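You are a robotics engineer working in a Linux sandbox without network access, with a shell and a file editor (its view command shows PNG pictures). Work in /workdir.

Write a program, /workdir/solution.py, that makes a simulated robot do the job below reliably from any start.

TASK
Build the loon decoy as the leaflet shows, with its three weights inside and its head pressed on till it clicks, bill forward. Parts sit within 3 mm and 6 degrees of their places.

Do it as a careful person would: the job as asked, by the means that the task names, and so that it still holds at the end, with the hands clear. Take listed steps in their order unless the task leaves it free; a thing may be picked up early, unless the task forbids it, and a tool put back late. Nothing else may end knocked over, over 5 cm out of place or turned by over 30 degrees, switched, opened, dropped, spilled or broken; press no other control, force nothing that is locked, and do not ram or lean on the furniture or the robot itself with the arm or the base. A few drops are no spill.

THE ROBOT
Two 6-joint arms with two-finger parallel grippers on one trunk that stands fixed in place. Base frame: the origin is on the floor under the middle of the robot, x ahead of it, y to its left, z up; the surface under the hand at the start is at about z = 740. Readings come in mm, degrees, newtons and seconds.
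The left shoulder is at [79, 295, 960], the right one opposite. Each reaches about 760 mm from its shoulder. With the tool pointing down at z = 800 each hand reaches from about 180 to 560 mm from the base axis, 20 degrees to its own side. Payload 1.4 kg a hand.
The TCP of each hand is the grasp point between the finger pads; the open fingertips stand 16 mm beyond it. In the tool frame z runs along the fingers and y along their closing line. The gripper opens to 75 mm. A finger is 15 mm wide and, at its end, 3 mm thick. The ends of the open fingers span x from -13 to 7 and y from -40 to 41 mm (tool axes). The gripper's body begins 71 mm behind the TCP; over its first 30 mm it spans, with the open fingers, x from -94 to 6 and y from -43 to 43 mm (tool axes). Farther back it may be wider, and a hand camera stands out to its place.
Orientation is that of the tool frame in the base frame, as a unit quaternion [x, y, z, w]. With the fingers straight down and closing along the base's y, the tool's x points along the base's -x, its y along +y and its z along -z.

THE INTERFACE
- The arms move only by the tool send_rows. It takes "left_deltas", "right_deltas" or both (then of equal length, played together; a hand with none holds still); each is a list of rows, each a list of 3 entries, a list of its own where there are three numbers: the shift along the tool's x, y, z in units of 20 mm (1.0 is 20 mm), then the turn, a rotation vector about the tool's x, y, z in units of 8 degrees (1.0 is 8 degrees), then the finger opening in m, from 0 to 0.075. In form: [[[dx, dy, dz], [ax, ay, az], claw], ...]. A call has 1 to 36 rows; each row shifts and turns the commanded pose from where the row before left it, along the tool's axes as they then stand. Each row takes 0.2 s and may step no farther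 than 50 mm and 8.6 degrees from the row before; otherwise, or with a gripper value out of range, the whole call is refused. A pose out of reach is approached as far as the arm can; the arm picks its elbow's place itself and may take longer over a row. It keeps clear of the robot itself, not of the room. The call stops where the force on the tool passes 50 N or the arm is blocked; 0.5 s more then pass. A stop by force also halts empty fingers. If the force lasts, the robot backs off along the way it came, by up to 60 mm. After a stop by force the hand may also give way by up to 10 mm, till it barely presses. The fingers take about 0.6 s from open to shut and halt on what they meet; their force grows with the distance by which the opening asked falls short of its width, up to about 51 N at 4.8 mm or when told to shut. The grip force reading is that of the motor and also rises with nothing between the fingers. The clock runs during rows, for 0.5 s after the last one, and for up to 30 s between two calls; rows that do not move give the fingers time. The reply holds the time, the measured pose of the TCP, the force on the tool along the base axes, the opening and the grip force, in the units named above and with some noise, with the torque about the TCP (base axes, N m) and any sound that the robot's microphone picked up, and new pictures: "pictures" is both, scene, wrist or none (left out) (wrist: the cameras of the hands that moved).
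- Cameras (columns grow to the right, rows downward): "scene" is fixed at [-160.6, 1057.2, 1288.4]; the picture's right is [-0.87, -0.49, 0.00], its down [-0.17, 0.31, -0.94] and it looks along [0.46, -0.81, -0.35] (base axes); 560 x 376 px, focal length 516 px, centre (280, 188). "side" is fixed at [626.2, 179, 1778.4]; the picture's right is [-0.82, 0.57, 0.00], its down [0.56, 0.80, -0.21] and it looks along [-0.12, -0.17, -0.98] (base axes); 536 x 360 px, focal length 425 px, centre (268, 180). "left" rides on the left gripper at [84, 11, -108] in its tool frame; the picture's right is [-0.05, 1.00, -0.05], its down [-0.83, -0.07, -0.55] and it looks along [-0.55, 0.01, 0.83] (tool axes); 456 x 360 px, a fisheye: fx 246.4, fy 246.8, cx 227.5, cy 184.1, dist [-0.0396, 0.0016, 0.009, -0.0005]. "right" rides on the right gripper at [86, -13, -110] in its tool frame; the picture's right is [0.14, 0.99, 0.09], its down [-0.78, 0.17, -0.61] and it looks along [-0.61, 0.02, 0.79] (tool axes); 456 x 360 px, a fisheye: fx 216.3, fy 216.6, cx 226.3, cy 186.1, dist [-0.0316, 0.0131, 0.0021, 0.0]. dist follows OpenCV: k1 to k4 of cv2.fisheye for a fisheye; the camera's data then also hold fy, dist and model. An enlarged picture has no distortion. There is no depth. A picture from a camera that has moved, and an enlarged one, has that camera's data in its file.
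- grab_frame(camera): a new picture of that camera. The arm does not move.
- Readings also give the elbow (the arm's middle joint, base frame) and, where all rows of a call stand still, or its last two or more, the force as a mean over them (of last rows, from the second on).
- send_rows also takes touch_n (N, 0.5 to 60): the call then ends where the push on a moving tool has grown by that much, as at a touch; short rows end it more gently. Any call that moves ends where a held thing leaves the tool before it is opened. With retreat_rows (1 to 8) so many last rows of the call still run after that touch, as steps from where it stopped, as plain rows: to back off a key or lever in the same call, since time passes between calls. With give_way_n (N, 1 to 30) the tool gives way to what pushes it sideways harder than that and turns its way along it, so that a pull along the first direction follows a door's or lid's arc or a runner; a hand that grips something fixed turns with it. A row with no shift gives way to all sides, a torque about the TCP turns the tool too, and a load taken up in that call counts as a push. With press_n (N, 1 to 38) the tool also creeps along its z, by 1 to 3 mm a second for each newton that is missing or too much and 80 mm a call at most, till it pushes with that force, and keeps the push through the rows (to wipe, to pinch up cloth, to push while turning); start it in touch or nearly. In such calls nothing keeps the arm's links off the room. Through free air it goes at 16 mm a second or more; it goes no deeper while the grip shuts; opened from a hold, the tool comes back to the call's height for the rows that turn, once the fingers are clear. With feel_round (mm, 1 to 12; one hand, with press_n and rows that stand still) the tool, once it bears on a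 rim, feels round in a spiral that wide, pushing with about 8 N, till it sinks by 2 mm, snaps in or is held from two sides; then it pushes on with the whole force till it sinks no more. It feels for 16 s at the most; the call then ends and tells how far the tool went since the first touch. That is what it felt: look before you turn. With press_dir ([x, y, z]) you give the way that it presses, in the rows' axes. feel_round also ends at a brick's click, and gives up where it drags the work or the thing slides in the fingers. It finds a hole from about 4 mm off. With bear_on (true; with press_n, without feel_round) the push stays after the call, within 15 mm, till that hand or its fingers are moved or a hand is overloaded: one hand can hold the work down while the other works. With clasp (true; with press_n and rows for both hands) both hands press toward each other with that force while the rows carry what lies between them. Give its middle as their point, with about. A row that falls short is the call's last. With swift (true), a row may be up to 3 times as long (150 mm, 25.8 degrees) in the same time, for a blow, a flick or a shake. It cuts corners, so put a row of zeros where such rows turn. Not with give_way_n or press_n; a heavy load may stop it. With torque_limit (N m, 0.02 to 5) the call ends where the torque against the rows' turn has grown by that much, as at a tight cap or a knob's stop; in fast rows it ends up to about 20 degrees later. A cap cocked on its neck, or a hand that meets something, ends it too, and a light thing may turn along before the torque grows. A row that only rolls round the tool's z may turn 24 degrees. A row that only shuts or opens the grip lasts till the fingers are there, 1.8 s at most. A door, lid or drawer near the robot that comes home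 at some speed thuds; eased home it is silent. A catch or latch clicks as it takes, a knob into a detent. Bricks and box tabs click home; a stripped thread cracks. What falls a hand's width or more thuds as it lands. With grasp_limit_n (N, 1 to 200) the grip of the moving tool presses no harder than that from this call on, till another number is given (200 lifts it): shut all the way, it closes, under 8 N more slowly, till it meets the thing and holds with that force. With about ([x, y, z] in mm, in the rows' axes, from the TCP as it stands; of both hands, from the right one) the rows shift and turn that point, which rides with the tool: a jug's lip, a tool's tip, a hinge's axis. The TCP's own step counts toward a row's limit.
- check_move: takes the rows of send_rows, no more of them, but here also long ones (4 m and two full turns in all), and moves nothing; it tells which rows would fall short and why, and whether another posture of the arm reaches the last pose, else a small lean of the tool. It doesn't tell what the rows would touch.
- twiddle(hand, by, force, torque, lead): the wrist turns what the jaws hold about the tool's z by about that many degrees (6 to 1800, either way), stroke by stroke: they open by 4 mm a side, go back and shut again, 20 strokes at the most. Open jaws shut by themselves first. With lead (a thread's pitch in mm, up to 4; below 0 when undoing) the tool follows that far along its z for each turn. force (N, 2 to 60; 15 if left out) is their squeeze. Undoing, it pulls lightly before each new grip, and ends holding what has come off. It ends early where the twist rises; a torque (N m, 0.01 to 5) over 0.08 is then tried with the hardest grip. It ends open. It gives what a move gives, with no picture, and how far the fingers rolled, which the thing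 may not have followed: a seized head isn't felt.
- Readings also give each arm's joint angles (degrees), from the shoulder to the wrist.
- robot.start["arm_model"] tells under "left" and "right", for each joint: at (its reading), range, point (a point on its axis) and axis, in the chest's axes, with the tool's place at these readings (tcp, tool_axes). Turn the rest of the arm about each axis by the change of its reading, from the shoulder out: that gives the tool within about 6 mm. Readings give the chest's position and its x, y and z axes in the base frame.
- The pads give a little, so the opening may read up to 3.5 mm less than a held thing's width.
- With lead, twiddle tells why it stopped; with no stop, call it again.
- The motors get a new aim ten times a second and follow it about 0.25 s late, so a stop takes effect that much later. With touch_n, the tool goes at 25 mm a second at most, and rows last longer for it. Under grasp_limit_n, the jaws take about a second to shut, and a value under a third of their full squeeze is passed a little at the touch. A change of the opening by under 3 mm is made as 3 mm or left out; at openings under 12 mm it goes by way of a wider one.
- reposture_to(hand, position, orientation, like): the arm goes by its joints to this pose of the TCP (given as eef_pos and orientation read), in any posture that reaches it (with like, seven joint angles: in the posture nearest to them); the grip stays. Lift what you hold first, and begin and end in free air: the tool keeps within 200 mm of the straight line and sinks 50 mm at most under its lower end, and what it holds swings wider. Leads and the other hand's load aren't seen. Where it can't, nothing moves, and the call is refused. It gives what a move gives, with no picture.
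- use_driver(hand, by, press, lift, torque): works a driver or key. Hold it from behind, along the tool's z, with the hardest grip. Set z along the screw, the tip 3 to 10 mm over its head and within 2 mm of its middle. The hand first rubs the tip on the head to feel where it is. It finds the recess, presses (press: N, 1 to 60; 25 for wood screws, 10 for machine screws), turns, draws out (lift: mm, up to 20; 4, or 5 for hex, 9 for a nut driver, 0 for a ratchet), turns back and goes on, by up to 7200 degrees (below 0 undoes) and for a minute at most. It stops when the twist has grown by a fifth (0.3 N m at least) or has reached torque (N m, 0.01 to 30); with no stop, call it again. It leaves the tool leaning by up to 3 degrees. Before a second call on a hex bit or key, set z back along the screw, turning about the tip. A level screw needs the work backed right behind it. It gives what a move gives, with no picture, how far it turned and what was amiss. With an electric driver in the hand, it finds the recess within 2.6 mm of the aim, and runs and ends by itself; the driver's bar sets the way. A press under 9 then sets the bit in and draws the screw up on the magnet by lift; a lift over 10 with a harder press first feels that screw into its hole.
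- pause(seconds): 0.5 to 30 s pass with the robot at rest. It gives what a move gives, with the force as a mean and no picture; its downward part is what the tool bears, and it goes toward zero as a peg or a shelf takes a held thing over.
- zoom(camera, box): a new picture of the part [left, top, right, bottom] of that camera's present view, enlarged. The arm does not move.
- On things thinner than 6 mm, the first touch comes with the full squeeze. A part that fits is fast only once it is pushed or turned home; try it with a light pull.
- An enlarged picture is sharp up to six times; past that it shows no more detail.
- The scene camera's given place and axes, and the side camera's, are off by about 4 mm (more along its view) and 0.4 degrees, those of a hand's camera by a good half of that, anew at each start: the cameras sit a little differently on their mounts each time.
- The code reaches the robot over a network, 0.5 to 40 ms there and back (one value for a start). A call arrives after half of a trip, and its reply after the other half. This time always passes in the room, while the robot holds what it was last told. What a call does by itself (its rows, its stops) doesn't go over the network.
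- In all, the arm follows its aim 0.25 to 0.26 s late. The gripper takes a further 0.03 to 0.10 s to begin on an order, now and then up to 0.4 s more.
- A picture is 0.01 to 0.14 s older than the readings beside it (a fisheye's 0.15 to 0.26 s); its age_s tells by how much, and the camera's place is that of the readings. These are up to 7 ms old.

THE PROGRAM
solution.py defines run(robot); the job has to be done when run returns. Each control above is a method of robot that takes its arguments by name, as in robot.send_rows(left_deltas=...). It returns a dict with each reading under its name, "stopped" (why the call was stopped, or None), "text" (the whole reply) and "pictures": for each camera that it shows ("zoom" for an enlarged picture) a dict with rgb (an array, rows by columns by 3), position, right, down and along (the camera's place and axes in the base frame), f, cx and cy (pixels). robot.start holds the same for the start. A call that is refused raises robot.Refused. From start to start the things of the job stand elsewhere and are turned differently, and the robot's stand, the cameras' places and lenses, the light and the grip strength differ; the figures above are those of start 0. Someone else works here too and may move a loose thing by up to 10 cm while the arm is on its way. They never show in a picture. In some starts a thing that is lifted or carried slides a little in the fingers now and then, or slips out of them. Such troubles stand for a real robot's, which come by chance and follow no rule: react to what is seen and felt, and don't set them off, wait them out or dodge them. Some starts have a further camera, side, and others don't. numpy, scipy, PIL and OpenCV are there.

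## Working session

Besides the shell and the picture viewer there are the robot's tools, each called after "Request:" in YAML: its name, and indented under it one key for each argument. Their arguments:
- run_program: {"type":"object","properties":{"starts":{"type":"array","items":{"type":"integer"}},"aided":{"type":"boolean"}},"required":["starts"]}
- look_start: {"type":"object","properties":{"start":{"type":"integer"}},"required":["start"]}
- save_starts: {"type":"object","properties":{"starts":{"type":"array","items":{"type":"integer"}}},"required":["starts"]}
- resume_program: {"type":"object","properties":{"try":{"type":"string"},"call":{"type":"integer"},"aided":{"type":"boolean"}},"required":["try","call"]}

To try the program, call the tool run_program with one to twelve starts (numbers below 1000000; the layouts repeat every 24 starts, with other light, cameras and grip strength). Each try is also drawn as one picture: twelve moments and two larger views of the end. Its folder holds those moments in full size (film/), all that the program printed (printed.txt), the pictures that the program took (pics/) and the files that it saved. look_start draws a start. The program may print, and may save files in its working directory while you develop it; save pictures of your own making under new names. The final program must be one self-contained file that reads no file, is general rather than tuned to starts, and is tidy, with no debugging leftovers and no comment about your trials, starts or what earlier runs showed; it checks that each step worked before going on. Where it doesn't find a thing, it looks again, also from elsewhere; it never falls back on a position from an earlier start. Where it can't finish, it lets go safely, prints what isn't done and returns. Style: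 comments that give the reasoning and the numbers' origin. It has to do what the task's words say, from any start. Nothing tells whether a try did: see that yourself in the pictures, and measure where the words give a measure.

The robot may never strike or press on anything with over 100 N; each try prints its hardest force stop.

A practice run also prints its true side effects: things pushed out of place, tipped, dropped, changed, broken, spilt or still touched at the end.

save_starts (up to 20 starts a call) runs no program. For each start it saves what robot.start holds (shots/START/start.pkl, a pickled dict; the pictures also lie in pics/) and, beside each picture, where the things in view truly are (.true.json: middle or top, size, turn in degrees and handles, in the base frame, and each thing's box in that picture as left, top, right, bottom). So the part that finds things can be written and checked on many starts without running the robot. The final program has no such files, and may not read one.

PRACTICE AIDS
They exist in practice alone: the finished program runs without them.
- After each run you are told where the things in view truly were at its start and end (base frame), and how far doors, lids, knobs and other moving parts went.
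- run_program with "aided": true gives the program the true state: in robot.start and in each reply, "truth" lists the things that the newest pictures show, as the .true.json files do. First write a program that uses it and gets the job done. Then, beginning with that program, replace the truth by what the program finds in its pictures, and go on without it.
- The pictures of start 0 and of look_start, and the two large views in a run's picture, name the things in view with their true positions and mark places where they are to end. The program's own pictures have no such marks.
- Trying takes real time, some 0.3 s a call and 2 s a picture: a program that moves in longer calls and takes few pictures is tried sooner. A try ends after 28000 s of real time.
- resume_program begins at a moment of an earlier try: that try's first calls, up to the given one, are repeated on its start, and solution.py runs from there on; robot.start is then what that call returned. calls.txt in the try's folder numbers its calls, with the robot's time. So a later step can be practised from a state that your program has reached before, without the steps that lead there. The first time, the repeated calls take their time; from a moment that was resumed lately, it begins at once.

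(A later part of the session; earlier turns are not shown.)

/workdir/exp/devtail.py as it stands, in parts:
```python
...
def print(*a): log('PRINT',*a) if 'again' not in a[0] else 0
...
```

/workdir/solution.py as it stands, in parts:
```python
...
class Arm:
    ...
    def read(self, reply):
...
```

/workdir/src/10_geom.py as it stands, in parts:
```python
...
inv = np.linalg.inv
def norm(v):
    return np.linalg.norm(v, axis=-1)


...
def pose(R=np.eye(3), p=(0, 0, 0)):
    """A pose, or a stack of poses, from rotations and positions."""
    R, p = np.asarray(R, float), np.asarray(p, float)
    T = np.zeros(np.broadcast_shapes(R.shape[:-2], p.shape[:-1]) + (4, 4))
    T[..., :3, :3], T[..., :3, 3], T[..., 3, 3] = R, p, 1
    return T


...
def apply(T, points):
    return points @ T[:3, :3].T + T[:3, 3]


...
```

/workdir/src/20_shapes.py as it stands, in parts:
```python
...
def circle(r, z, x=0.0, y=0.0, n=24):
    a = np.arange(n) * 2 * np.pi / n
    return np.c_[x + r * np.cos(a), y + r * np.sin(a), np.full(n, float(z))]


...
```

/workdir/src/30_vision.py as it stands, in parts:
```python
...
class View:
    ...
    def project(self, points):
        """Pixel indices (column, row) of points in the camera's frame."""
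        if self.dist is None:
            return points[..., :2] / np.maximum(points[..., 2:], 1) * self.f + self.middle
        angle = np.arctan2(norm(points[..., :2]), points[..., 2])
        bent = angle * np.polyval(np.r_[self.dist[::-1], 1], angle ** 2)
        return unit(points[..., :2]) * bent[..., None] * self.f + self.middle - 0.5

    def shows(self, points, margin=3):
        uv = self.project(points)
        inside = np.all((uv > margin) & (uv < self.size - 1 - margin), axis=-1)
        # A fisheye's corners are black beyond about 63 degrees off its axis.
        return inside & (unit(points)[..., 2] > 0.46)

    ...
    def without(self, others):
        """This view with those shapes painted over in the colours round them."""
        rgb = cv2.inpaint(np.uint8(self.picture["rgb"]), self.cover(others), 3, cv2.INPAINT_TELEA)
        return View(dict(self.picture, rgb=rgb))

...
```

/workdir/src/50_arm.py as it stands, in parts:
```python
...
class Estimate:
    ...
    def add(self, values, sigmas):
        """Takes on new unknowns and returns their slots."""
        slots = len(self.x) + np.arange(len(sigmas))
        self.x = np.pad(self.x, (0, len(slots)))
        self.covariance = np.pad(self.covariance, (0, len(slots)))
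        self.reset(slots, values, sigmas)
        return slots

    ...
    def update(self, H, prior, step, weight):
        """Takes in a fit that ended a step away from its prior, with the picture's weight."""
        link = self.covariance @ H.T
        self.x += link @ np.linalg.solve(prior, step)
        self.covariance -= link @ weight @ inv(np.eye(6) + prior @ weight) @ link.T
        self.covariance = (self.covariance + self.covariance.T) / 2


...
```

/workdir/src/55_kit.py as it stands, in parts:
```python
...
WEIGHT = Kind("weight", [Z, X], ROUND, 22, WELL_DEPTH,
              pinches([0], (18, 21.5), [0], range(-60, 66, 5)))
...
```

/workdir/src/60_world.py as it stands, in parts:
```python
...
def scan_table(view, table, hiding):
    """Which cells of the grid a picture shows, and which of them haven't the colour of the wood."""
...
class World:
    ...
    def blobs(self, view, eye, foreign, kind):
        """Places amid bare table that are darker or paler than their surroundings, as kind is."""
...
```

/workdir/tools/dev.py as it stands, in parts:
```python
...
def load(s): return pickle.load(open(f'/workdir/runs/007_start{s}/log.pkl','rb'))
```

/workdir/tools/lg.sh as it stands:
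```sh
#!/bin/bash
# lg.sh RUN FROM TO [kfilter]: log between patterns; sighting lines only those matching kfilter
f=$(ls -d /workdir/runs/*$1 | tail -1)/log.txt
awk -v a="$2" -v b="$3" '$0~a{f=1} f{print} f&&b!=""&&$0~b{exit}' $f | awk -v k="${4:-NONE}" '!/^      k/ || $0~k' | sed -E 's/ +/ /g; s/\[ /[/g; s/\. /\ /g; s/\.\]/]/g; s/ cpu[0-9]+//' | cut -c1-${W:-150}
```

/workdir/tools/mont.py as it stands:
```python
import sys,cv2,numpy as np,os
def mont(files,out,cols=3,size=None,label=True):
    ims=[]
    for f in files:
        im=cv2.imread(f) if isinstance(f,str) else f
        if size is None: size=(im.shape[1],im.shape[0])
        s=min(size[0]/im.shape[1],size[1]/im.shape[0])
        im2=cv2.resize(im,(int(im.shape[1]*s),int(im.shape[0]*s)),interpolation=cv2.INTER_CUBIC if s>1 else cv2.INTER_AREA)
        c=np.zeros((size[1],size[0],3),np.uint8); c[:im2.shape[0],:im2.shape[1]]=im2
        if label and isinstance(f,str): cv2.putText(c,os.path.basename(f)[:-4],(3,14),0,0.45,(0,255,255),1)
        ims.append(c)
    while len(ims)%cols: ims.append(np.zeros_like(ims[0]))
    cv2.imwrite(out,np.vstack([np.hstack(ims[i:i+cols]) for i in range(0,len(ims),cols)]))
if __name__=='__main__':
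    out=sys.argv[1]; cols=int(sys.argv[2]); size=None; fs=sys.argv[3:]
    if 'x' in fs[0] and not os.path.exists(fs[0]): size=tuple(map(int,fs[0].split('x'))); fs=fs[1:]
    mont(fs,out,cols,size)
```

View /workdir/runs/020_start3/film.png

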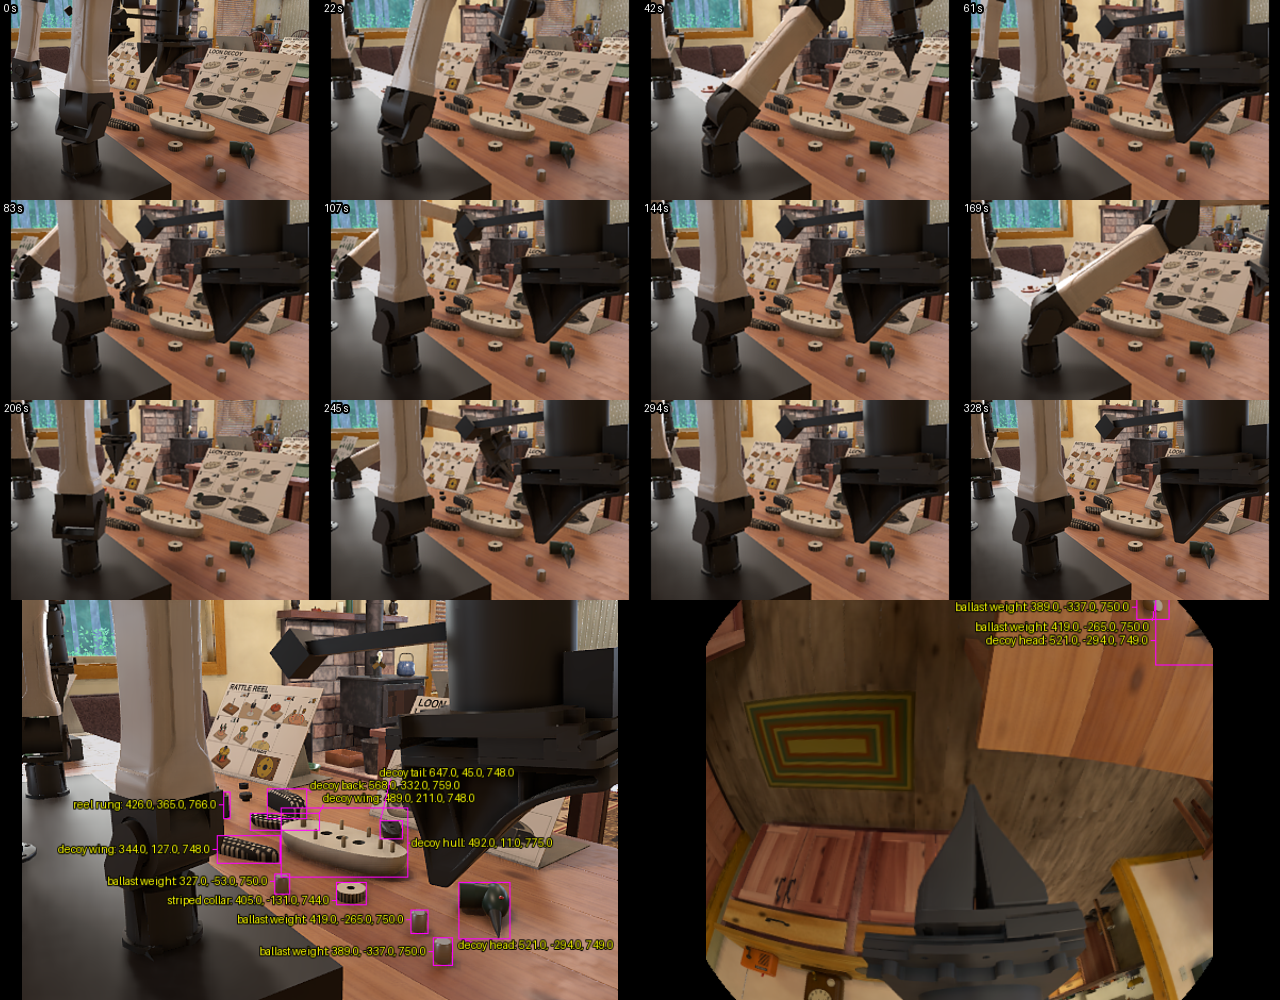

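```bash
cd /workdir && tools/lg.sh 020_start3 "SETBACK" "c86" . | head -50; cat tools/replay.py; ls runs/020_start3 | head -20
```

```text
 SETBACK the wing+ slipped out of the fingers [c55]
ADVANCE wing+ [c56]
 look_over [562.5 118.3 817.8] 340 0 True [c56]
 k24 wing- mm0 sup 0.92 sh 1.00 sur 0.8 [0.8 1.4 -0.2] [0.1 -0 0.4]
 k24 tail mm0 sup 1.00 sh 1.00 sur 0.7 [1.3 0.6 -0.7] [-0 0.1 -0.2]
 k25 wing+ mm6 sup 0.70 sh 1.00 sur 1.6 [-2.1 0.3 3.2] [0.2 -0.1 0.1]
 k25 wing+ mm6 sup 0.70 sh 1.00 sur 1.7 [-2.4 0.6 3.3] [0.2 -0.1 -0.2]
 k25 wing+ mm6 sup 0.47 sh 1.00 sur 0.2 [-1.9 -0 -0.1] [0 0.1 0.9]
 k26 wing+ mm6 sup 0.34 sh 1.00 sur 1.5 [-2.6 2.3 -1.9] [-0.5 -0.2 -0.1]
 look_over [562.5 118.3 817.8] 400 90 True [c63]
 k27 wing- mm0 sup 0.89 sh 1.00 sur 0.4 [0.4 -0.6 0.2] [-0.1 -0.1 -0.1]
 k27 tail mm0 sup 1.00 sh 1.00 sur 1.4 [1.9 1.1 -0.9] [0 -0.1 -0.3]
 k28 wing+ mm6 sup 0.62 sh 0.75 sur 2.2 [-0.6 -4.4 0.3] [-0.4 -2.5 0.3]
 k28 wing+ mm6 sup 0.63 sh 0.75 sur 2.3 [-0.1 -4.4 0.6] [-0.4 -2.9 0.3]
 k29 wing+ mm6 sup 0.53 sh 1.00 sur 5.4 [2.8 -0 -11.2] [-1.3 -0.2 -0.8]
 k30 wing+ mm6 sup 0.36 sh 1.00 sur 1.0 [-2.6 -1.1 -0.9] [0.4 -0.2 0.1]
 k29 wing+ mm6 sup 0.73 sh 1.00 sur 2.1 [-2.6 0.6 3.9] [0.6 -0.1 0.4]
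 k30 wing+ mm6 sup 0.35 sh 1.00 sur 0.6 [-1.7 -0.1 -0.8] [0.3 -0.2 0 ]
 k29 wing+ mm6 sup 0.39 sh 1.00 sur 0.8 [-0.7 -0.2 1.6] [-0.1 -0.2 -0.9]
 k29 wing+ mm6 sup 0.72 sh 1.00 sur 1.3 [-2.5 0.4 3.1] [0.1 -0.1 0.4]
 k29 wing+ mm6 sup 0.39 sh 1.00 sur 0.6 [-1 0.3 1.2] [0.2 -0.1 -0.1]
 k29 wing+ mm6 sup 0.38 sh 1.00 sur 0.3 [-0.8 0.7 -0.3] [-0 -0 -0.1]
 look_over [562.5 118.3 817.8] 330 -90 True [c70]
 k31 wing- mm0 sup 0.83 sh 1.00 sur 1.5 [1.3 -3.1 0.6] [-0.5 -0.3 -0.2]
 k31 tail mm0 sup 1.00 sh 1.00 sur 1.0 [0.6 1.2 0.8] [0.1 0.1 -0.1]
 k32 wing+ mm6 sup 0.53 sh 1.00 sur 1.2 [6.3 -1.9 -2.5] [0.4 -0.1 0.8]
 k32 wing+ mm6 sup 0.56 sh 1.00 sur 1.3 [7.8 -2.3 -2.3] [0.6 -0.1 0.5]
 k33 wing+ mm6 sup 0.46 sh 1.00 sur 1.2 [3.2 -2.2 -2.5] [0.4 -0.2 -1.2]
 k33 wing+ mm6 sup 0.26 sh 1.00 sur 0.5 [2.9 -1.1 -1.5] [-0.1 -0.8 0.1]
 k33 wing+ mm6 sup 0.22 sh 1.00 sur 1.2 [3.6 -0.2 2.1] [-0.1 0.4 -0.8]
 look_over (400, -50) 350 -70 True [c77]
 k34 hull mm0 sup 0.11 sh 0.90 sur 1.5 [-0.9 -2.8 -2.9] [-0.7 -0.1 0.2]
 k34 hull mm45 sup 0.11 sh 0.90 sur 1.5 [-0.9 -2.8 -2.8] [-0.7 -0.1 0.2]
 k34 hull mm45L sup 0.97 sh 1.00 sur 2.9 [-43.3 -6.6 0.5] [-0 0.4 -0.5]
 k34 tail mm0 sup 1.00 sh 1.00 sur 0.5 [0.5 -0.7 -0.3] [-0.1 -0 -0.1]
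 k34 collar mm0 sup 0.86 sh 1.00 sur 1.1 [0.8 -1.2 -0.2] [-0.1 -0 -0.2]
 k35 wing+ mm6 sup 0.42 sh 0.69 sur 1.1 [4.3 3.4 -2.7] [0.1 -0 -0.9]
 k36 wing+ mm6 sup 0.55 sh 0.65 sur 0.9 [1.9 -2.1 -0.8] [-0.1 -0.5 0.1]
 k35 wing+ mm6 sup 0.32 sh 0.69 sur 0.9 [-6.5 -2.2 -3.7] [0 0.6 0.1]
 k36 wing+ mm6 sup 0.44 sh 0.65 sur 1.1 [-3.7 2.6 1.6] [-0.2 0.5 -0.1]
 k36 wing+ mm6 sup 0.26 sh 0.69 sur 0.5 [1.7 0.3 1.1] [0.1 0.1 -0.9]
 look_over (610, -80) 350 -70 True [c86]
# replay.py RUNDIR... : re-executes the run's own solution.py on its recorded replies; saves accepted sightings to RUNDIR/seen.pkl
import sys,os,pickle,numpy as np
for d in map(os.path.abspath,list(map(os.path.abspath,sys.argv[1:]))):
    src=open(d+'/solution.py').read().split('# ---- dev instr')[0]; G={}; exec(src,G)
    st,rec=pickle.load(open(d+'/rec.pkl','rb')); it=iter(rec); out=[]
    class R:
        start=st; Refused=StopIteration
        def __getattr__(s,n):
            def f(**k):
                m,r,t=next(it); assert m==n; return r
            return f
    S=G['Sighting']; init=S.__init__; acc=S.accept
    def pl(s): return ([(x.points,x.tone,x.known_from) for x in s.solids],[(x.points,x.tone,x.normal) for x in s.rims])
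    def i2(s,w,arm,view,thing,*a,**k):
        init(s,w,arm,view,thing,*a,**k)
        s.rec=dict(name='tips' if thing is w.fingertips else thing.kind.name,pic=view.picture,pose=s.pose,prior=s.prior,sup=s.support,shown=s.shown,held=thing.carrier is arm,on=type(thing.carrier).__name__,shape=pl(thing.shape),
          others=[(pl(o),T) for o,T in w.others(arm,thing)],mean=np.linalg.inv(arm.pose@arm.camera)@thing.pose)
    def a2(s): out.append(s.rec); acc(s)
    S.__init__=i2; S.accept=a2; G['print']=lambda *a:0
    try: G['run'](R())
    except Exception as e: print('diverged',repr(e))
    pickle.dump(out,open(d+'/seen.pkl','wb')); print(d,len(out))
calls.txt
clutter.png
end_scene.jpg
end_side.jpg
film
film.png
k001.jpg
k002.jpg
k003.jpg
k004.jpg
k005.jpg
k006.jpg
k007.jpg
k008.jpg
k009.jpg
k010.jpg
k011.jpg
k012.jpg
k013.jpg
k014.jpg
```

```bash
cd /workdir && python3 tools/mont.py v/a.png 3 560x440 runs/020_start3/k0{24,25,29,32,27,31}.jpg
```

```text
(no output)
```

View /workdir/v/a.png

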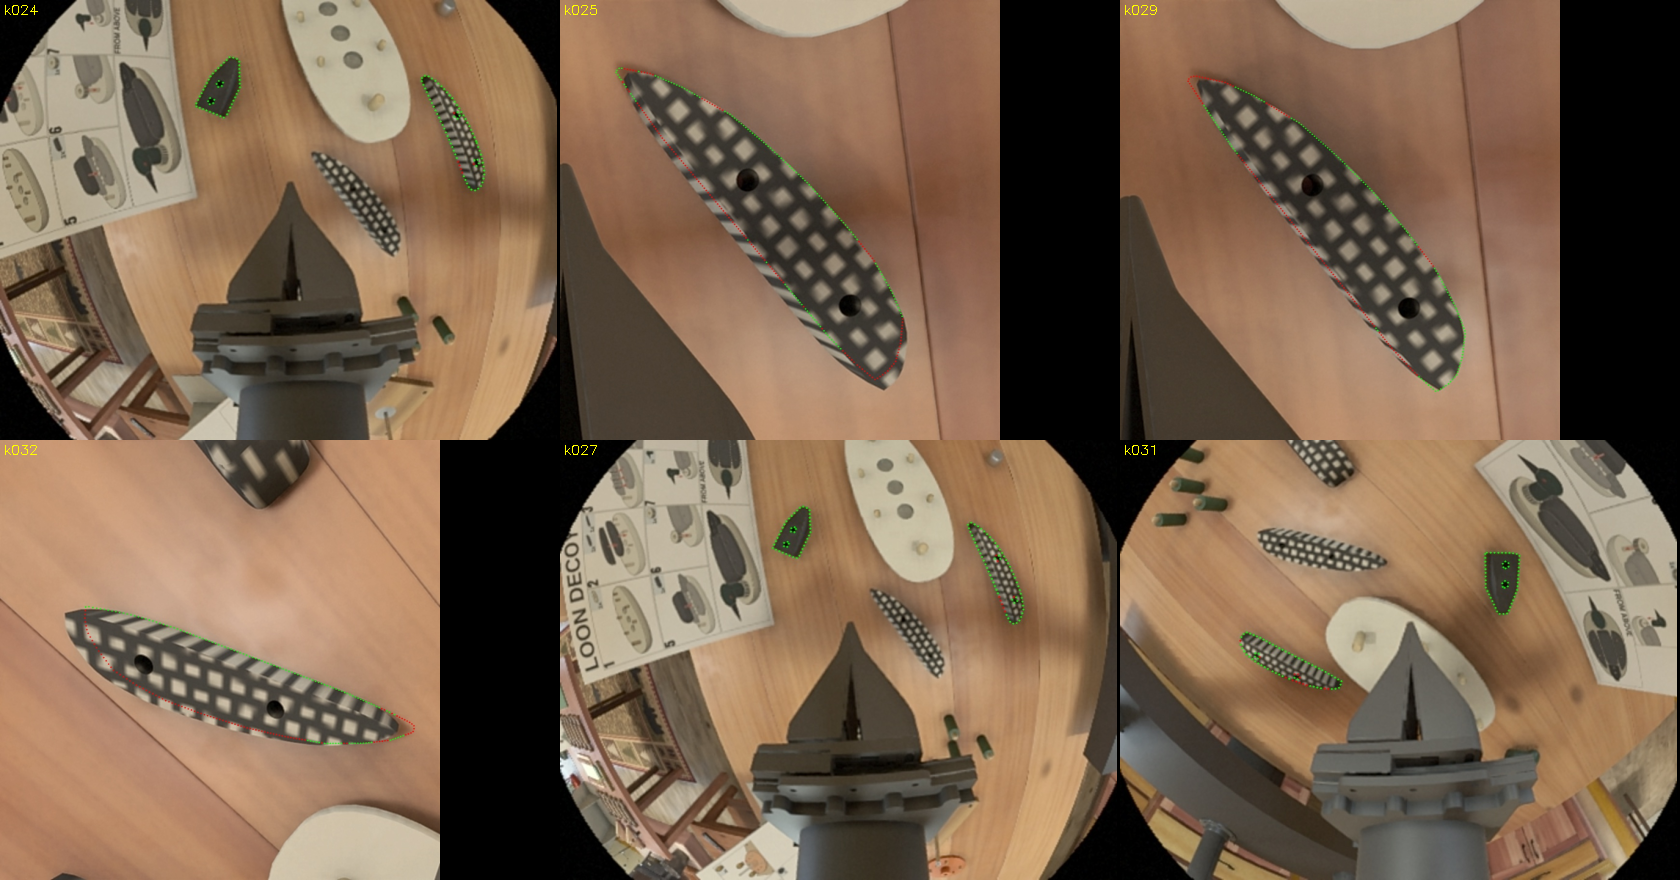

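```bash
cd /workdir && python3 - <<'E'
import pickle
st,rec=pickle.load(open('runs/020_start3/rec.pkl','rb'))
seen=set()
for i,(n,r,t) in enumerate(rec):
    for x in t or []:
        if 'wing' in x['name'] or 'hull' in x['name']:
            k=(x['name'],tuple(x['centre']))
            if k not in seen: seen.add(k); print(i,{a:b for a,b in x.items() if a not in('box','boxes')})
E
tools/lg.sh 020_start7 "ADVANCE back" END | grep -v TRUTH | head -90
```

```text
0 {'name': 'decoy hull', 'centre': [507.0, -28.0, 775.0], 'size': [269.0, 114.0, 77.0], 'yaw': -76.0, 'tilt': 0, 'foot_top_z': [736.0, 813.0]}
0 {'name': 'decoy wing', 'centre': [506.0, 272.0, 748.0], 'size': [163.0, 33.0, 24.0], 'yaw': -81.0, 'tilt': 0, 'foot_top_z': [736.0, 761.0]}
0 {'name': 'decoy wing', 'centre': [344.0, 127.0, 748.0], 'size': [163.0, 33.0, 24.0], 'yaw': -68.0, 'tilt': 0, 'foot_top_z': [736.0, 761.0]}
51 {'name': 'decoy wing', 'centre': [507.0, 272.0, 748.0], 'size': [163.0, 33.0, 24.0], 'yaw': -81.0, 'tilt': 0, 'foot_top_z': [736.0, 761.0]}
52 {'name': 'decoy wing', 'centre': [506.0, 273.0, 808.0], 'size': [163.0, 33.0, 24.0], 'yaw': -81.0, 'tilt': 0, 'foot_top_z': [796.0, 821.0]}
54 {'name': 'decoy hull', 'centre': [492.0, 11.0, 775.0], 'size': [269.0, 114.0, 77.0], 'yaw': -76.0, 'tilt': 0, 'foot_top_z': [736.0, 813.0]}
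54 {'name': 'decoy wing', 'centre': [489.0, 211.0, 748.0], 'size': [163.0, 33.0, 24.0], 'yaw': -56.0, 'tilt': 168, 'foot_top_z': [732.0, 764.0]}
ADVANCE back [c314]
 shove right [656 -261 742] yaw 98 tilt 0 -> [634 -255 742] yaw 56 tilt 0 | tool [703 -312 762] yaw 100 tilt 45 [-68 0 0] [c314]
 reach True [0.4 -0.9 1.1] F [3.7, -0.8, -0.6]
 reach True [-0.9 0.2 -2.3] F [-1.6, 1.8, -1.8]
ADVANCE back [c329]
 pick right [634 -255 742] yaw 56 tilt 0 | tool [615 -284 783] yaw 56 tilt 30 roll 0 pad [-30 0 32.5] slack 21 [c329]
 SETBACK the back lies otherwise than planned for [c334]
ADVANCE back [c335]
 shove right [630 -243 742] yaw 55 tilt 0 -> [635 -229 742] yaw 53 tilt 0 | tool [600 -321 765] yaw -105 tilt 9 [4 22.7 0 ] [c335]
 reach True [-0.5 0.6 0.3] F [1.8, -0.4, 0.7]
 reach True [0.2 -0.5 -1.1] F [-5.3, 1.6, 1.3]
ADVANCE back [c353]
 shove right [635 -229 742] yaw 53 tilt 0 -> [645 -218 742] yaw 50 tilt 0 | tool [567 -312 764] yaw 60 tilt 27 [11.5 19.9 0 ] [c353]
 reach True [-0.6 0.2 1.2] F [-2.4, 0.9, 1.3]
 reach True [2 -0.3 -0.9] F [-4.5, 1.6, 1.0]
ADVANCE back [c366]
 shove right [645 -218 742] yaw 50 tilt 0 -> [654 -207 742] yaw 53 tilt 0 | tool [578 -302 764] yaw 60 tilt 27 [17.6 14.8 0 ] [c366]
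 SETBACK the back lies otherwise than planned for [c373]
ADVANCE back [c374]
 shove right [634 -233 742] yaw 52 tilt 0 -> [643 -221 742] yaw 50 tilt 0 | tool [573 -318 765] yaw -90 tilt 9 [11.5 19.9 0 ] [c374]
 reach True [0.3 -1.3 0.4] F [-1.2, 0.1, 0.5]
 reach True [0.6 -0.1 -0.2] F [-4.3, -0.4, 1.3]
ADVANCE back [c385]
 shove right [643 -221 742] yaw 50 tilt 0 -> [653 -210 742] yaw 52 tilt 0 | tool [583 -286 764] yaw 60 tilt 27 [17.6 14.8 0 ] [c385]
 SETBACK the back lies otherwise than planned for [c391]
ADVANCE back [c392]
 shove right [636 -233 742] yaw 55 tilt 0 -> [645 -221 742] yaw 54 tilt 0 | tool [576 -318 765] yaw -90 tilt 9 [11.5 19.9 0 ] [c392]
 reach True [-0.3 -0.4 0.5] F [-2.2, 1.0, 0.6]
 reach True [1.2 0.9 0.3] F [-5.2, 1.2, 0.8]
ADVANCE back [c405]
 shove right [645 -221 742] yaw 54 tilt 0 -> [653 -209 742] yaw 53 tilt 0 | tool [584 -306 765] yaw -90 tilt 9 [11.5 19.9 0 ] [c405]
 SETBACK the back lies otherwise than planned for [c408]
ADVANCE back [c409]
 shove right [636 -233 742] yaw 53 tilt 0 -> [645 -221 742] yaw 51 tilt 0 | tool [575 -317 765] yaw -90 tilt 9 [11.5 19.9 0 ] [c409]
 reach True [-0.4 -0 0.7] F [-3.2, -0.2, 1.3]
 reach True [0.3 0.7 -0.8] F [-4.4, 0.4, 0.6]
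ADVANCE back [c421]
 shove right [644 -221 742] yaw 51 tilt 0 -> [652 -208 742] yaw 51 tilt 0 | tool [591 -311 765] yaw -105 tilt 9 [11.5 19.9 0 ] [c421]
 SETBACK the back lies otherwise than planned for [c424]
ADVANCE back [c425]
 shove right [636 -233 742] yaw 52 tilt 0 -> [645 -221 742] yaw 50 tilt 0 | tool [575 -318 765] yaw -90 tilt 9 [11.5 19.9 0 ] [c425]
 reach True [0.4 0.4 -0.8] F [-1.1, -1.1, -1.2]
 reach True [1.2 -0.5 1.6] F [0.1, -0.3, 0.7]
STUCK the back could not be fitted [c438]
PRINT Not finished: the back could not be fitted Still to fit: back, collar, head.
JUDGE FAIL ['back', 'collar', 'head'] n9 worst 485.3 snap False done 6
END done 6 [c442] pics 109
```

```bash
cd /workdir && tools/lg.sh 020_start12 "ADVANCE head" END | grep -v TRUTH | head -120
```

```text
ADVANCE head [c457]
 pick right [578 -472 766] yaw 106 tilt 88 | tool [585 -470 776] yaw 15 tilt 22 roll 0 pad [0 0 11] slack 25 [c457]
 reach True [0.2 -0.6 1.2] F [1.8, -0.3, 0.7]
 width 37.0
 set_down [321 49 766] yaw 48 tilt 87 | tool [327 43 777] yaw -42 tilt 23 [c480]
 reach True [0.4 -1.1 2.9] in hull [-168.6 -300.1 22.8] F [-1.8, -0.8, 14.4]
ADVANCE head [c486]
 pick right [321 48 766] yaw 48 tilt 88 | tool [335 35 773] yaw 138 tilt 48 roll -0 pad [0 0 11] slack 15 [c486]
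 reach True [-0.3 -0 -1.1] F [-1.0, -1.1, -0.2]
 put_back [c502]
 reach True [-0.2 -0.4 0.7] in hull [-166.3 -298.4 21 ] F [0.5, -0.1, -0.2]
 LOSE head
 SETBACK the head isn't properly in the fingers [c509]
ADVANCE head [c510]
 look_over [322.2 45 765.6] 340 0 True [c510]
 FOUND head [325 49 766] yaw 49 tilt 88
 pick right [325 49 766] yaw 49 tilt 88 | tool [339 36 773] yaw 139 tilt 48 roll -0 pad [0 0 11] slack 14 [c516]
 reach True [-0.5 -0.3 -0.9] F [-3.0, -1.4, 1.2]
 put_back [c533]
 reach True [-0.2 0.4 0.6] in hull [-167.2 -298.6 20.7] F [3.8, 1.8, 1.9]
 LOSE head
 SETBACK the head isn't properly in the fingers [c540]
ADVANCE head [c541]
 look_over [321.5 45.9 765.4] 340 0 True [c541]
 FOUND head [323 48 766] yaw 50 tilt 88
 pick right [323 48 766] yaw 50 tilt 88 | tool [337 36 773] yaw 139 tilt 48 roll -0 pad [0 0 11] slack 13 [c547]
 reach True [-1.2 0.3 0.9] F [-0.2, -0.8, 1.3]
 put_back [c564]
 reach True [-0.6 -0.6 0 ] in hull [-164.9 -301.3 22.2] F [-2.8, -1.3, 1.0]
 LOSE head
 SETBACK the head isn't properly in the fingers [c571]
ADVANCE head [c572]
 look_over [319.1 44.1 766.5] 340 0 True [c572]
 FOUND head [323 45 766] yaw 50 tilt 88
 pick right [323 45 766] yaw 50 tilt 88 | tool [337 33 773] yaw 140 tilt 48 roll -0 pad [0 0 11] slack 12 [c578]
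 reach True [0.1 -0.4 -0.4] F [-2.6, -1.5, 1.1]
 put_back [c589]
 reach True [-0.8 -0.8 0.3] in hull [-162.5 -301.1 21.7] F [-2.7, -1.3, 1.4]
 LOSE head
 SETBACK the head isn't properly in the fingers [c596]
ADVANCE head [c597]
 look_over [318.8 42.4 766.2] 340 0 True [c597]
 FOUND head [321 44 766] yaw 50 tilt 88
 pick right [321 44 766] yaw 50 tilt 88 | tool [335 32 773] yaw 140 tilt 48 roll -0 pad [0 0 11] slack 11 [c603]
 reach True [0.2 -0.1 1.4] F [-1.3, -0.8, 1.3]
 put_back [c618]
 reach True [0 0.5 2.4] in hull [-162.2 -300.4 24.5] F [0.5, 0.2, 0.7]
 LOSE head
 SETBACK the head isn't properly in the fingers [c624]
ADVANCE head [c625]
 look_over [318.7 41.1 768.5] 340 0 True [c625]
 FOUND head [320 44 766] yaw 49 tilt 88
 pick right [320 44 766] yaw 49 tilt 88 | tool [334 32 773] yaw 139 tilt 48 roll -0 pad [0 0 11] slack 13 [c631]
 reach True [-0.5 -0.6 -0.5] F [2.9, 1.4, -0.7]
 put_back [c643]
 reach True [-1.1 -1 -0.1] in hull [-160.7 -302.7 21.6] F [-0.1, 1.0, 0.1]
 LOSE head
 SETBACK the head isn't properly in the fingers [c649]
ADVANCE head [c650]
 look_over [316 41.2 766.1] 340 0 True [c650]
 FOUND head [318 43 766] yaw 49 tilt 88
 pick right [318 43 766] yaw 49 tilt 88 | tool [332 31 774] yaw 139 tilt 48 roll -0 pad [0 0 11] slack 13 [c656]
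 reach True [-0.6 0.5 0.4] F [-0.3, -0.3, -0.1]
 put_back [c669]
 reach True [-0.6 0.7 2.3] in hull [-161 -304.5 25.1] F [-1.7, -0.3, 0.4]
 LOSE head
 SETBACK the head isn't properly in the fingers [c675]
ADVANCE head [c676]
 look_over [314.5 40.9 769 ] 340 0 True [c676]
 FOUND head [318 44 767] yaw 48 tilt 88
 pick right [318 44 767] yaw 48 tilt 88 | tool [332 31 774] yaw 138 tilt 48 roll -0 pad [0 0 11] slack 15 [c682]
 reach True [0.1 0.1 0.2] F [-0.9, -0.6, 1.0]
 put_back [c693]
 reach True [-0.4 -0.6 1.8] in hull [-159.8 -303.4 23.6] F [0.5, 0.2, 1.9]
 LOSE head
 SETBACK the head isn't properly in the fingers [c699]
ADVANCE head [c700]
 look_over [315.4 40 766.3] 340 0 True [c700]
 FOUND head [318 41 767] yaw 48 tilt 88
 pick right [318 41 767] yaw 48 tilt 88 | tool [331 29 774] yaw 138 tilt 48 roll -0 pad [0 0 11] slack 15 [c706]
 reach True [0.2 0.4 -0.3] F [-0.1, -0.2, 1.3]
 put_back [c718]
 reach True [-1.5 -0.3 1.8] in hull [-158 -303.8 23.3] F [-0.6, 1.0, -0.4]
 LOSE head
 SETBACK the head isn't properly in the fingers [c724]
ADVANCE head [c725]
 look_over [314.3 39.1 767.2] 340 0 True [c725]
 FOUND head [315 41 767] yaw 48 tilt 88
 pick right [315 41 767] yaw 48 tilt 88 | tool [328 29 774] yaw 137 tilt 48 roll -0 pad [0 0 11] slack 16 [c731]
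 reach True [0.4 -0 1.2] F [0.6, 0.6, 0.8]
 put_back [c749]
 reach True [-1 0.5 1.4] in hull [-157.1 -307.1 24.6] F [-2.7, -0.8, 1.2]
 LOSE head
 SETBACK the head isn't properly in the fingers [c756]
ADVANCE head [c757]
 look_over [310.9 39.2 768.9] 340 0 True [c757]
 FOUND head [314 39 767] yaw 49 tilt 88
 pick right [314 39 767] yaw 49 tilt 88 | tool [328 27 774] yaw 138 tilt 48 roll -0 pad [0 0 11] slack 14 [c763]
 reach True [0.2 0.9 1.1] F [-0.2, 0.2, 1.4]
 put_back [c780]
 reach True [-1.8 -0.2 0.2] in hull [-155.2 -308.6 23.6] F [-1.0, 0.6, 0.9]
 LOSE head
 SETBACK the head isn't properly in the fingers [c786]
STUCK the head could not be fitted [c787]
PRINT Not finished: the head could not be fitted Still to fit: head.
JUDGE FAIL ['head'] n9 worst 297.0 snap False done 8
END done 8 [c791] pics 169
```

```bash
cd /workdir && tools/lg.sh 020_start12 "c486" "c540" head | head -60; tools/lg.sh 020_start7 "ADVANCE" "ADVANCE back" | grep -E "tow|shove|pick|set_down|insert|SETB"
```

```text
ADVANCE head [c486]
 pick right [321 48 766] yaw 48 tilt 88 | tool [335 35 773] yaw 138 tilt 48 roll -0 pad [0 0 11] slack 15 [c486]
 k117 head mm0 sup 0.97 sh 0.86 sur 2.4 [0.1 2.8 1.5] [0.9 0.2 0.6]
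 k118 head mm0 sup 0.97 sh 0.73 sur 1.0 [0.3 0.7 0.7] [0 -0.2 0 ]
 reach True [-0.3 -0 -1.1] F [-1.0, -1.1, -0.2]
 k119 head mm0 sup 0.00 sh 0.00 sur 0.0 [-0 0 0] [-0 -0 -0]
 k119 head mm20 sup 0.00 sh 0.09 sur 0.3 [-0.6 -0.2 0.2] [0 -0.1 -0 ]
 k119 head mm20L sup 0.00 sh 0.09 sur 0.5 [-1.3 -3.4 2.5] [0.5 -0.2 -0 ]
 put_back [c502]
 reach True [-0.2 -0.4 0.7] in hull [-166.3 -298.4 21 ] F [0.5, -0.1, -0.2]
 LOSE head
 SETBACK the head isn't properly in the fingers [c509]
ADVANCE head [c510]
 look_over [322.2 45 765.6] 340 0 True [c510]
 k121 head mm6 sup 0.96 sh 0.92 sur 3.2 [1.2 3.5 -0.1] [1.3 -0.3 -1.5]
 FOUND head [325 49 766] yaw 49 tilt 88
 pick right [325 49 766] yaw 49 tilt 88 | tool [339 36 773] yaw 139 tilt 48 roll -0 pad [0 0 11] slack 14 [c516]
 k122 head mm0 sup 0.22 sh 0.92 sur 1.9 [-2.8 1.8 -2.9] [0.6 -0.3 -0.2]
 k122 head mm25 sup 0.98 sh 0.89 sur 4.2 [-4.5 4.3 -2.2] [0.8 0.1 0.9]
 k123 head mm0 sup 0.97 sh 0.74 sur 0.7 [0.3 -0 -0.2] [-0 -0 0.3]
 reach True [-0.5 -0.3 -0.9] F [-3.0, -1.4, 1.2]
 k124 head mm0 sup 0.00 sh 0.00 sur 0.0 [0 0 0] [-0 0 -0]
 k124 head mm20 sup 0.00 sh 0.09 sur 0.1 [0.2 0.2 -0.1] [-0 0 -0]
 k124 head mm20L sup 0.00 sh 0.09 sur 0.5 [-1.3 -3.4 2.5] [0.4 -0.2 -0 ]
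 put_back [c533]
 reach True [-0.2 0.4 0.6] in hull [-167.2 -298.6 20.7] F [3.8, 1.8, 1.9]
 LOSE head
 SETBACK the head isn't properly in the fingers [c540]
 shove right [653 -52 743] yaw -144 tilt 0 -> [608 -13 743] yaw -146 tilt 0 | tool [689 -86 764] yaw 120 tilt 36 [-52.1 43.7 0 ] [c50]
 pick right [608 -13 743] yaw -146 tilt 0 | tool [635 5 762] yaw 34 tilt 45 roll 0 pad [-40 0 12.5] slack 22 [c70]
 SETBACK the wing+ lies otherwise than planned for [c74]
 tow right [547 -244 742] yaw -97 tilt 0 -> [512 -244 742] yaw -97 tilt 0 | tool [557 -149 820] yaw -7 tilt 20 [c75]
 SETBACK the hull lies otherwise than planned for [c78]
 tow right [550 -212 742] yaw -96 tilt 0 -> [550 -212 742] yaw -125 tilt 0 | tool [556 -120 819] yaw 23 tilt 30 [c79]
 pick right [623 -16 742] yaw -165 tilt 0 | tool [613 -19 763] yaw 15 tilt 35 roll -0 pad [5 0 12.5] slack 13 [c97]
 insert tool [570 -255 806] yaw 55 tilt 36 slack 56 [c117]
 pick right [453 -45 742] yaw -104 tilt 0 | tool [455 -36 765] yaw 76 tilt 5 roll -0 pad [-10 0 12.5] slack 33 [c140]
 insert tool [517 -192 805] yaw 55 tilt 5 slack 30 [c152]
 pick right [406 -294 742] yaw -152 tilt 0 | tool [406 -298 773] yaw 88 tilt 20 roll -0 pad [0 0 21.5] slack 28 [c177]
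 insert tool [569 -180 807] yaw -20 tilt 20 slack 34 [c187]
 pick right [484 -451 742] yaw -151 tilt 0 | tool [484 -450 773] yaw -76 tilt 10 roll 0 pad [0 0 21.5] slack 43 [c207]
 insert tool [549 -212 804] yaw -35 tilt 9 slack 25 [c223]
 pick right [333 -245 742] yaw -148 tilt 0 | tool [333 -246 774] yaw 62 tilt 5 roll 0 pad [0 0 21.5] slack 48 [c246]
 insert tool [528 -242 807] yaw -35 tilt 6 slack 28 [c256]
 pick right [385 -172 742] yaw 152 tilt 0 | tool [384 -172 764] yaw -28 tilt 20 roll 0 pad [-2 0 13] slack 55 [c282]
 insert tool [487 -301 805] yaw 55 tilt 19 slack 51 [c292]
```

```bash
cd /workdir && python3 tools/mont.py v/a.png 3 560x440 runs/020_start12/k1{17,18,19}.jpg; python3 tools/mont.py v/b.png 3 560x440 runs/020_start7/k0{85,86,87,88,89,90}.jpg; tools/lg.sh 020_start7 "ADVANCE back" c353 back
```

```text
ADVANCE back [c314]
 shove right [656 -261 742] yaw 98 tilt 0 -> [634 -255 742] yaw 56 tilt 0 | tool [703 -312 762] yaw 100 tilt 45 [-68 0 0] [c314]
 k85 back mm0 sup 0.85 sh 1.00 sur 1.0 [-1.3 0.3 0.7] [0.1 0.1 0.2]
 k86 back mm0 sup 0.83 sh 0.90 sur 0.9 [-0.7 0.3 0.7] [0 0.1 0.2]
 reach True [0.4 -0.9 1.1] F [3.7, -0.8, -0.6]
 reach True [-0.9 0.2 -2.3] F [-1.6, 1.8, -1.8]
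ADVANCE back [c329]
 pick right [634 -255 742] yaw 56 tilt 0 | tool [615 -284 783] yaw 56 tilt 30 roll 0 pad [-30 0 32.5] slack 21 [c329]
 k87 back mm0 sup 0.43 sh 1.00 sur 1.8 [2.6 3.6 1.8] [-0.2 -0.4 2.5]
 k87 back mm25 sup 0.65 sh 1.00 sur 0.9 [8.2 10.1 -0 ] [-0.1 0 -1.6]
 k87 back mm25L sup 0.65 sh 1.00 sur 0.7 [8.2 10.1 -0.2] [-0.1 0.2 -1.6]
 k88 back mm0 sup 0.08 sh 1.00 sur 0.3 [0.2 0.8 -0.3] [-0 0 0.3]
 k88 back mm8 sup 0.37 sh 1.00 sur 2.8 [5.3 8.1 1.2] [1 -0.7 1.1]
 k88 back mm8L sup 0.37 sh 1.00 sur 1.8 [5.4 8.2 1.1] [0.4 -0.8 1.1]
 SETBACK the back lies otherwise than planned for [c334]
ADVANCE back [c335]
 shove right [630 -243 742] yaw 55 tilt 0 -> [635 -229 742] yaw 53 tilt 0 | tool [600 -321 765] yaw -105 tilt 9 [4 22.7 0 ] [c335]
 k89 back mm0 sup 0.60 sh 0.73 sur 2.0 [-2.5 -2.8 0.3] [0 0.2 -0.6]
 k89 back mm25 sup 0.61 sh 0.73 sur 2.0 [-2.5 -2.8 0.4] [0 0.2 -0.7]
 k89 back mm25L sup 0.48 sh 0.73 sur 1.7 [-2 0.6 2.8] [0.7 -0.5 -4.3]
 k90 back mm0 sup 0.62 sh 0.69 sur 0.2 [-0.1 -0.1 0.1] [-0 -0 0.1]
 k90 back mm25 sup 0.62 sh 0.69 sur 0.2 [-0 -0.1 0.1] [0 -0 0.1]
 k90 back mm25L sup 0.35 sh 0.52 sur 0.7 [0.2 3.8 0.6] [0 -0 -6.8]
 reach True [-0.5 0.6 0.3] F [1.8, -0.4, 0.7]
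 reach True [0.2 -0.5 -1.1] F [-5.3, 1.6, 1.3]
ADVANCE back [c353]
```

View /workdir/v/a.png

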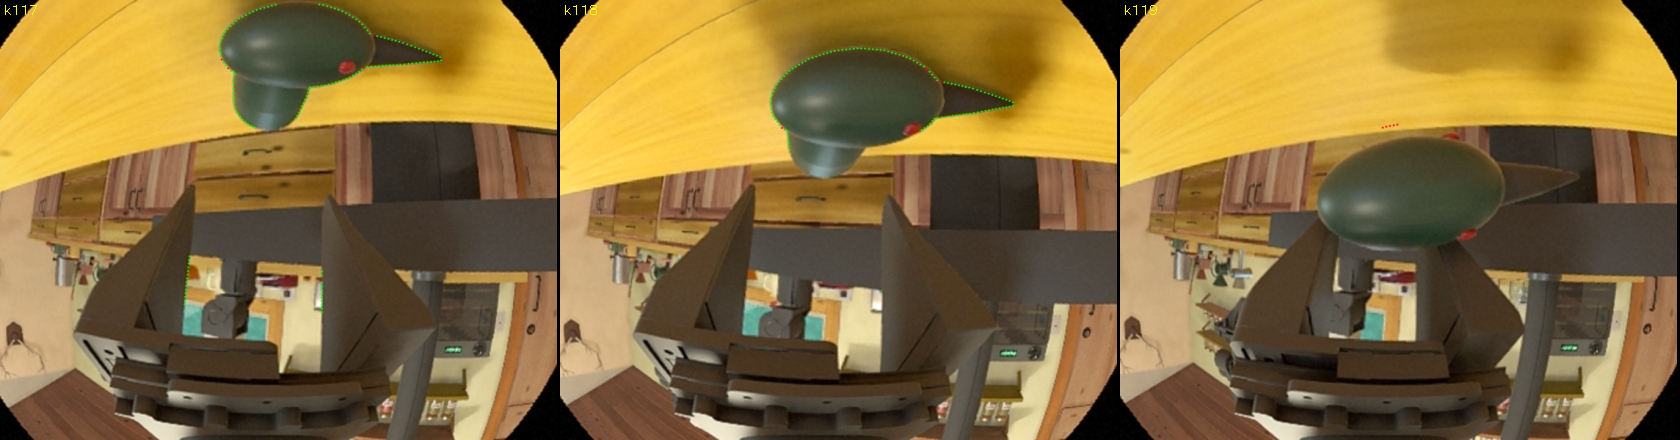

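View /workdir/v/b.png

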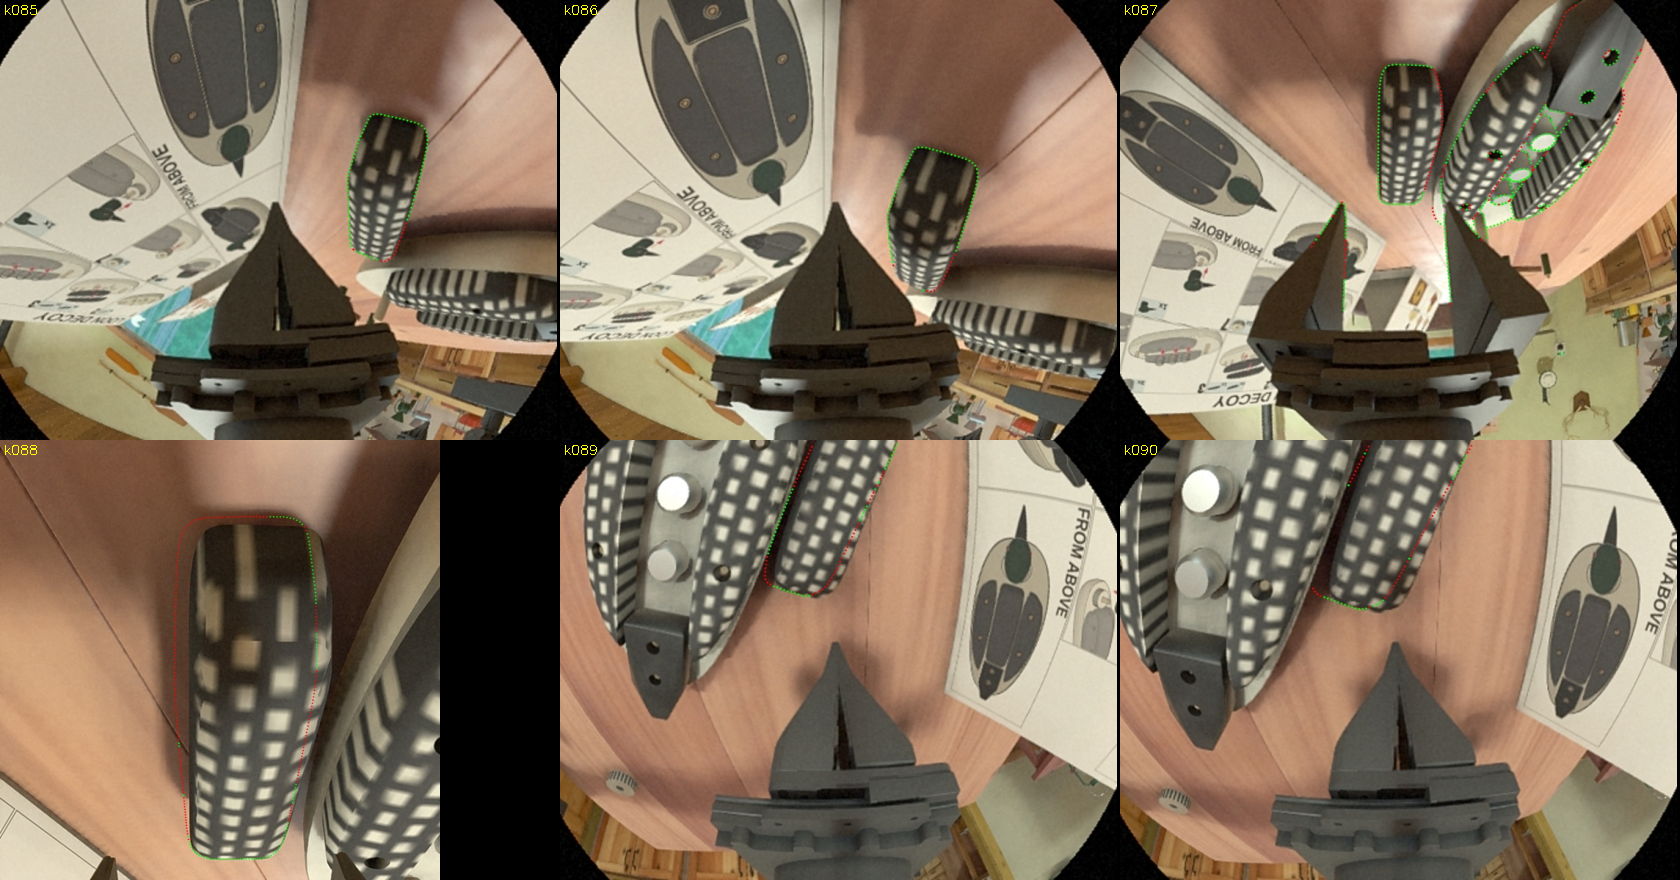

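```bash
cd /workdir && tools/lg.sh 020_start5 "c36" "c42" . ; tools/lg.sh 020_start5 "c272" "c278" . ; tools/lg.sh 020_start5 "c315" "c321" . 
cat > tools/at.py <<'E'
# at(run,N): state of a recorded run after N calls, with its objects rebound to the present sources
import sys,os,pickle,glob,numpy as np
np.set_printoptions(precision=1,suppress=True,linewidth=200)
class Stop(BaseException): pass
def at(run,N,new=True):
    d=sorted(glob.glob(f'/workdir/runs/*{run}'))[-1]
    G={}; exec(open(d+'/solution.py').read().split('# ---- dev instr')[0],G)
    st,rec=pickle.load(open(d+'/rec.pkl','rb')); c=[0]; jobs=[]
    class R:
        start=st; Refused=StopIteration
        def __getattr__(s,n):
            def f(**k):
                if c[0]>=N: raise Stop
                m,r,t=rec[c[0]]; c[0]+=1; assert m==n,(c,m,n); return r
            return f
    init=G['Job'].__init__
    def i2(s,*a): jobs.append(s); init(s,*a)
    G['Job'].__init__=i2; G['print']=lambda *a:0
    try: G['run'](R())
    except Stop: pass
    job=jobs[0]; del G['print']
    if new:
        exec(''.join(open(f).read() for f in sorted(glob.glob('/workdir/src/[1-9]*.py'))),G)
        w=job.world; kinds={k.name:k for k,_ in G['STEPS']}; kinds['hull']=G['HULL']
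        for o in [job,w,w.table,w.estimate,w.fingertips]+w.things+w.arms+[a.chain for a in w.arms]+[v for _,_,v in w.overviews]: o.__class__=G[type(o).__name__]
        for t in w.things:
            t.kind=kinds[t.kind.name]
            if t is not w.decoy: t.shape=t.kind.shape
    return job,G,rec
def truth(rec,N):
    out={}
    for n,r,t in rec[:N]:
        for x in t or []: out[x['name'],tuple(x['centre'])]=x
    return out
E
```

```text
 look_over (340, -380) 410 0 False [c36]
 k25 collar mm0 sup 0.92 sh 1.00 sur 0.4 [1.1 0.4 -0.4] [0 -0.1 -0.1]
 k26 weight mm6 sup 0.27 sh 1.00 sur 1.0 [1.3 4.9 -2.9] [0 0.2 -4.1]
 k27 weight mm6 sup 0.37 sh 0.62 sur 0.8 [11.1 -8.3 -1.1] [-0.1 -0.3 5.7]
 look_over (360, 230) 410 0 False [c42]
 look_over (340, -380) 350 -70 True [c272]
 k88 collar mm0 sup 0.92 sh 1.00 sur 2.2 [4.1 -5 -2.9] [-0.5 -1 -0.2]
 k88 head mm0 sup 0.90 sh 1.00 sur 0.5 [0 -0.7 0 ] [0.2 0.2 -0 ]
 k89 weight mm6 sup 0.22 sh 1.00 sur 0.4 [-0 -1.1 -0.4] [-3.5 0 -0 ]
 k89 weight mm6 sup 0.29 sh 1.00 sur 0.4 [-0.7 -0 2.6] [-2.9 -0.1 0 ]
 k90 weight mm6 sup 0.36 sh 1.00 sur 0.7 [0.2 1.1 -3.4] [6.4 0 0 ]
 look_over (360, 230) 350 -70 True [c278]
 look_over (340, -380) 330 70 True [c315]
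 k106 collar mm0 sup 0.95 sh 1.00 sur 1.0 [2 -1.6 -1.5] [-0.3 -0.2 -0.2]
 k106 head mm0 sup 0.85 sh 1.00 sur 0.5 [-0.1 -0.6 0 ] [0.2 0.2 0.1]
 k107 weight mm6 sup 0.23 sh 1.00 sur 0.4 [0.5 -0.2 0.6] [-3.8 0 -0 ]
 k108 weight mm6 sup 0.29 sh 1.00 sur 0.4 [-3.1 1.2 -0.8] [-0.1 -0.1 -1.9]
 look_over (360, 230) 330 70 True [c321]
```

```bash
cd /workdir && cat > /tmp/t.py <<'E'
exec(open('tools/at.py').read())
job,G,rec=at('020_start5',59); globals().update(G)
w=job.world; ims=[]
for arm,j,view in w.overviews:
    arm.joints=j; eye=inv(arm.pose@arm.camera)@w.table.pose
    p=apply(eye,np.array([197,-406,13.]))
    if not view.shows(p): continue
    others=w.others(arm); bare=view.without(others); v,f=scan_table(view,eye,others)
    b=w.blobs(bare,eye,f,WEIGHT); print(view.project(p),norm(b[:,:2]-(197,-406)).round())
    im=np.hstack([view.picture['rgb'],bare.picture['rgb']]).astype(np.uint8)[:,:,::-1].copy()
    for q in view.project(apply(eye,b+[0,0,13])): cv2.circle(im,(int(q[0])+456,int(q[1])),6,(0,0,255))
    ims.append(im)
cv2.imwrite('v/a.png',np.vstack(ims))
E
OMP_NUM_THREADS=1 python3 /tmp/t.py
```

```text
[108.1 279.9] [938. 771. 778. 533. 876. 696. 637. 622. 522. 670. 493. 901. 523. 521. 123. 159. 240. 561. 596. 693. 279. 447. 474. 541. 774. 718. 480. 555.]
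[ 19.7 263.1] [  9. 876. 693. 624. 659. 478. 567. 481. 484. 492. 502. 901. 562. 473. 158. 513. 118. 271. 503. 177. 157. 559. 257.  51.  77. 510. 606.  51.]
[271.7  62.6] [  9. 444. 450. 320. 165. 478. 395. 346. 517. 109. 408.  54. 204. 218. 176. 286. 174. 453. 141. 229. 270. 169. 488. 303. 503. 239. 119. 216.]
```

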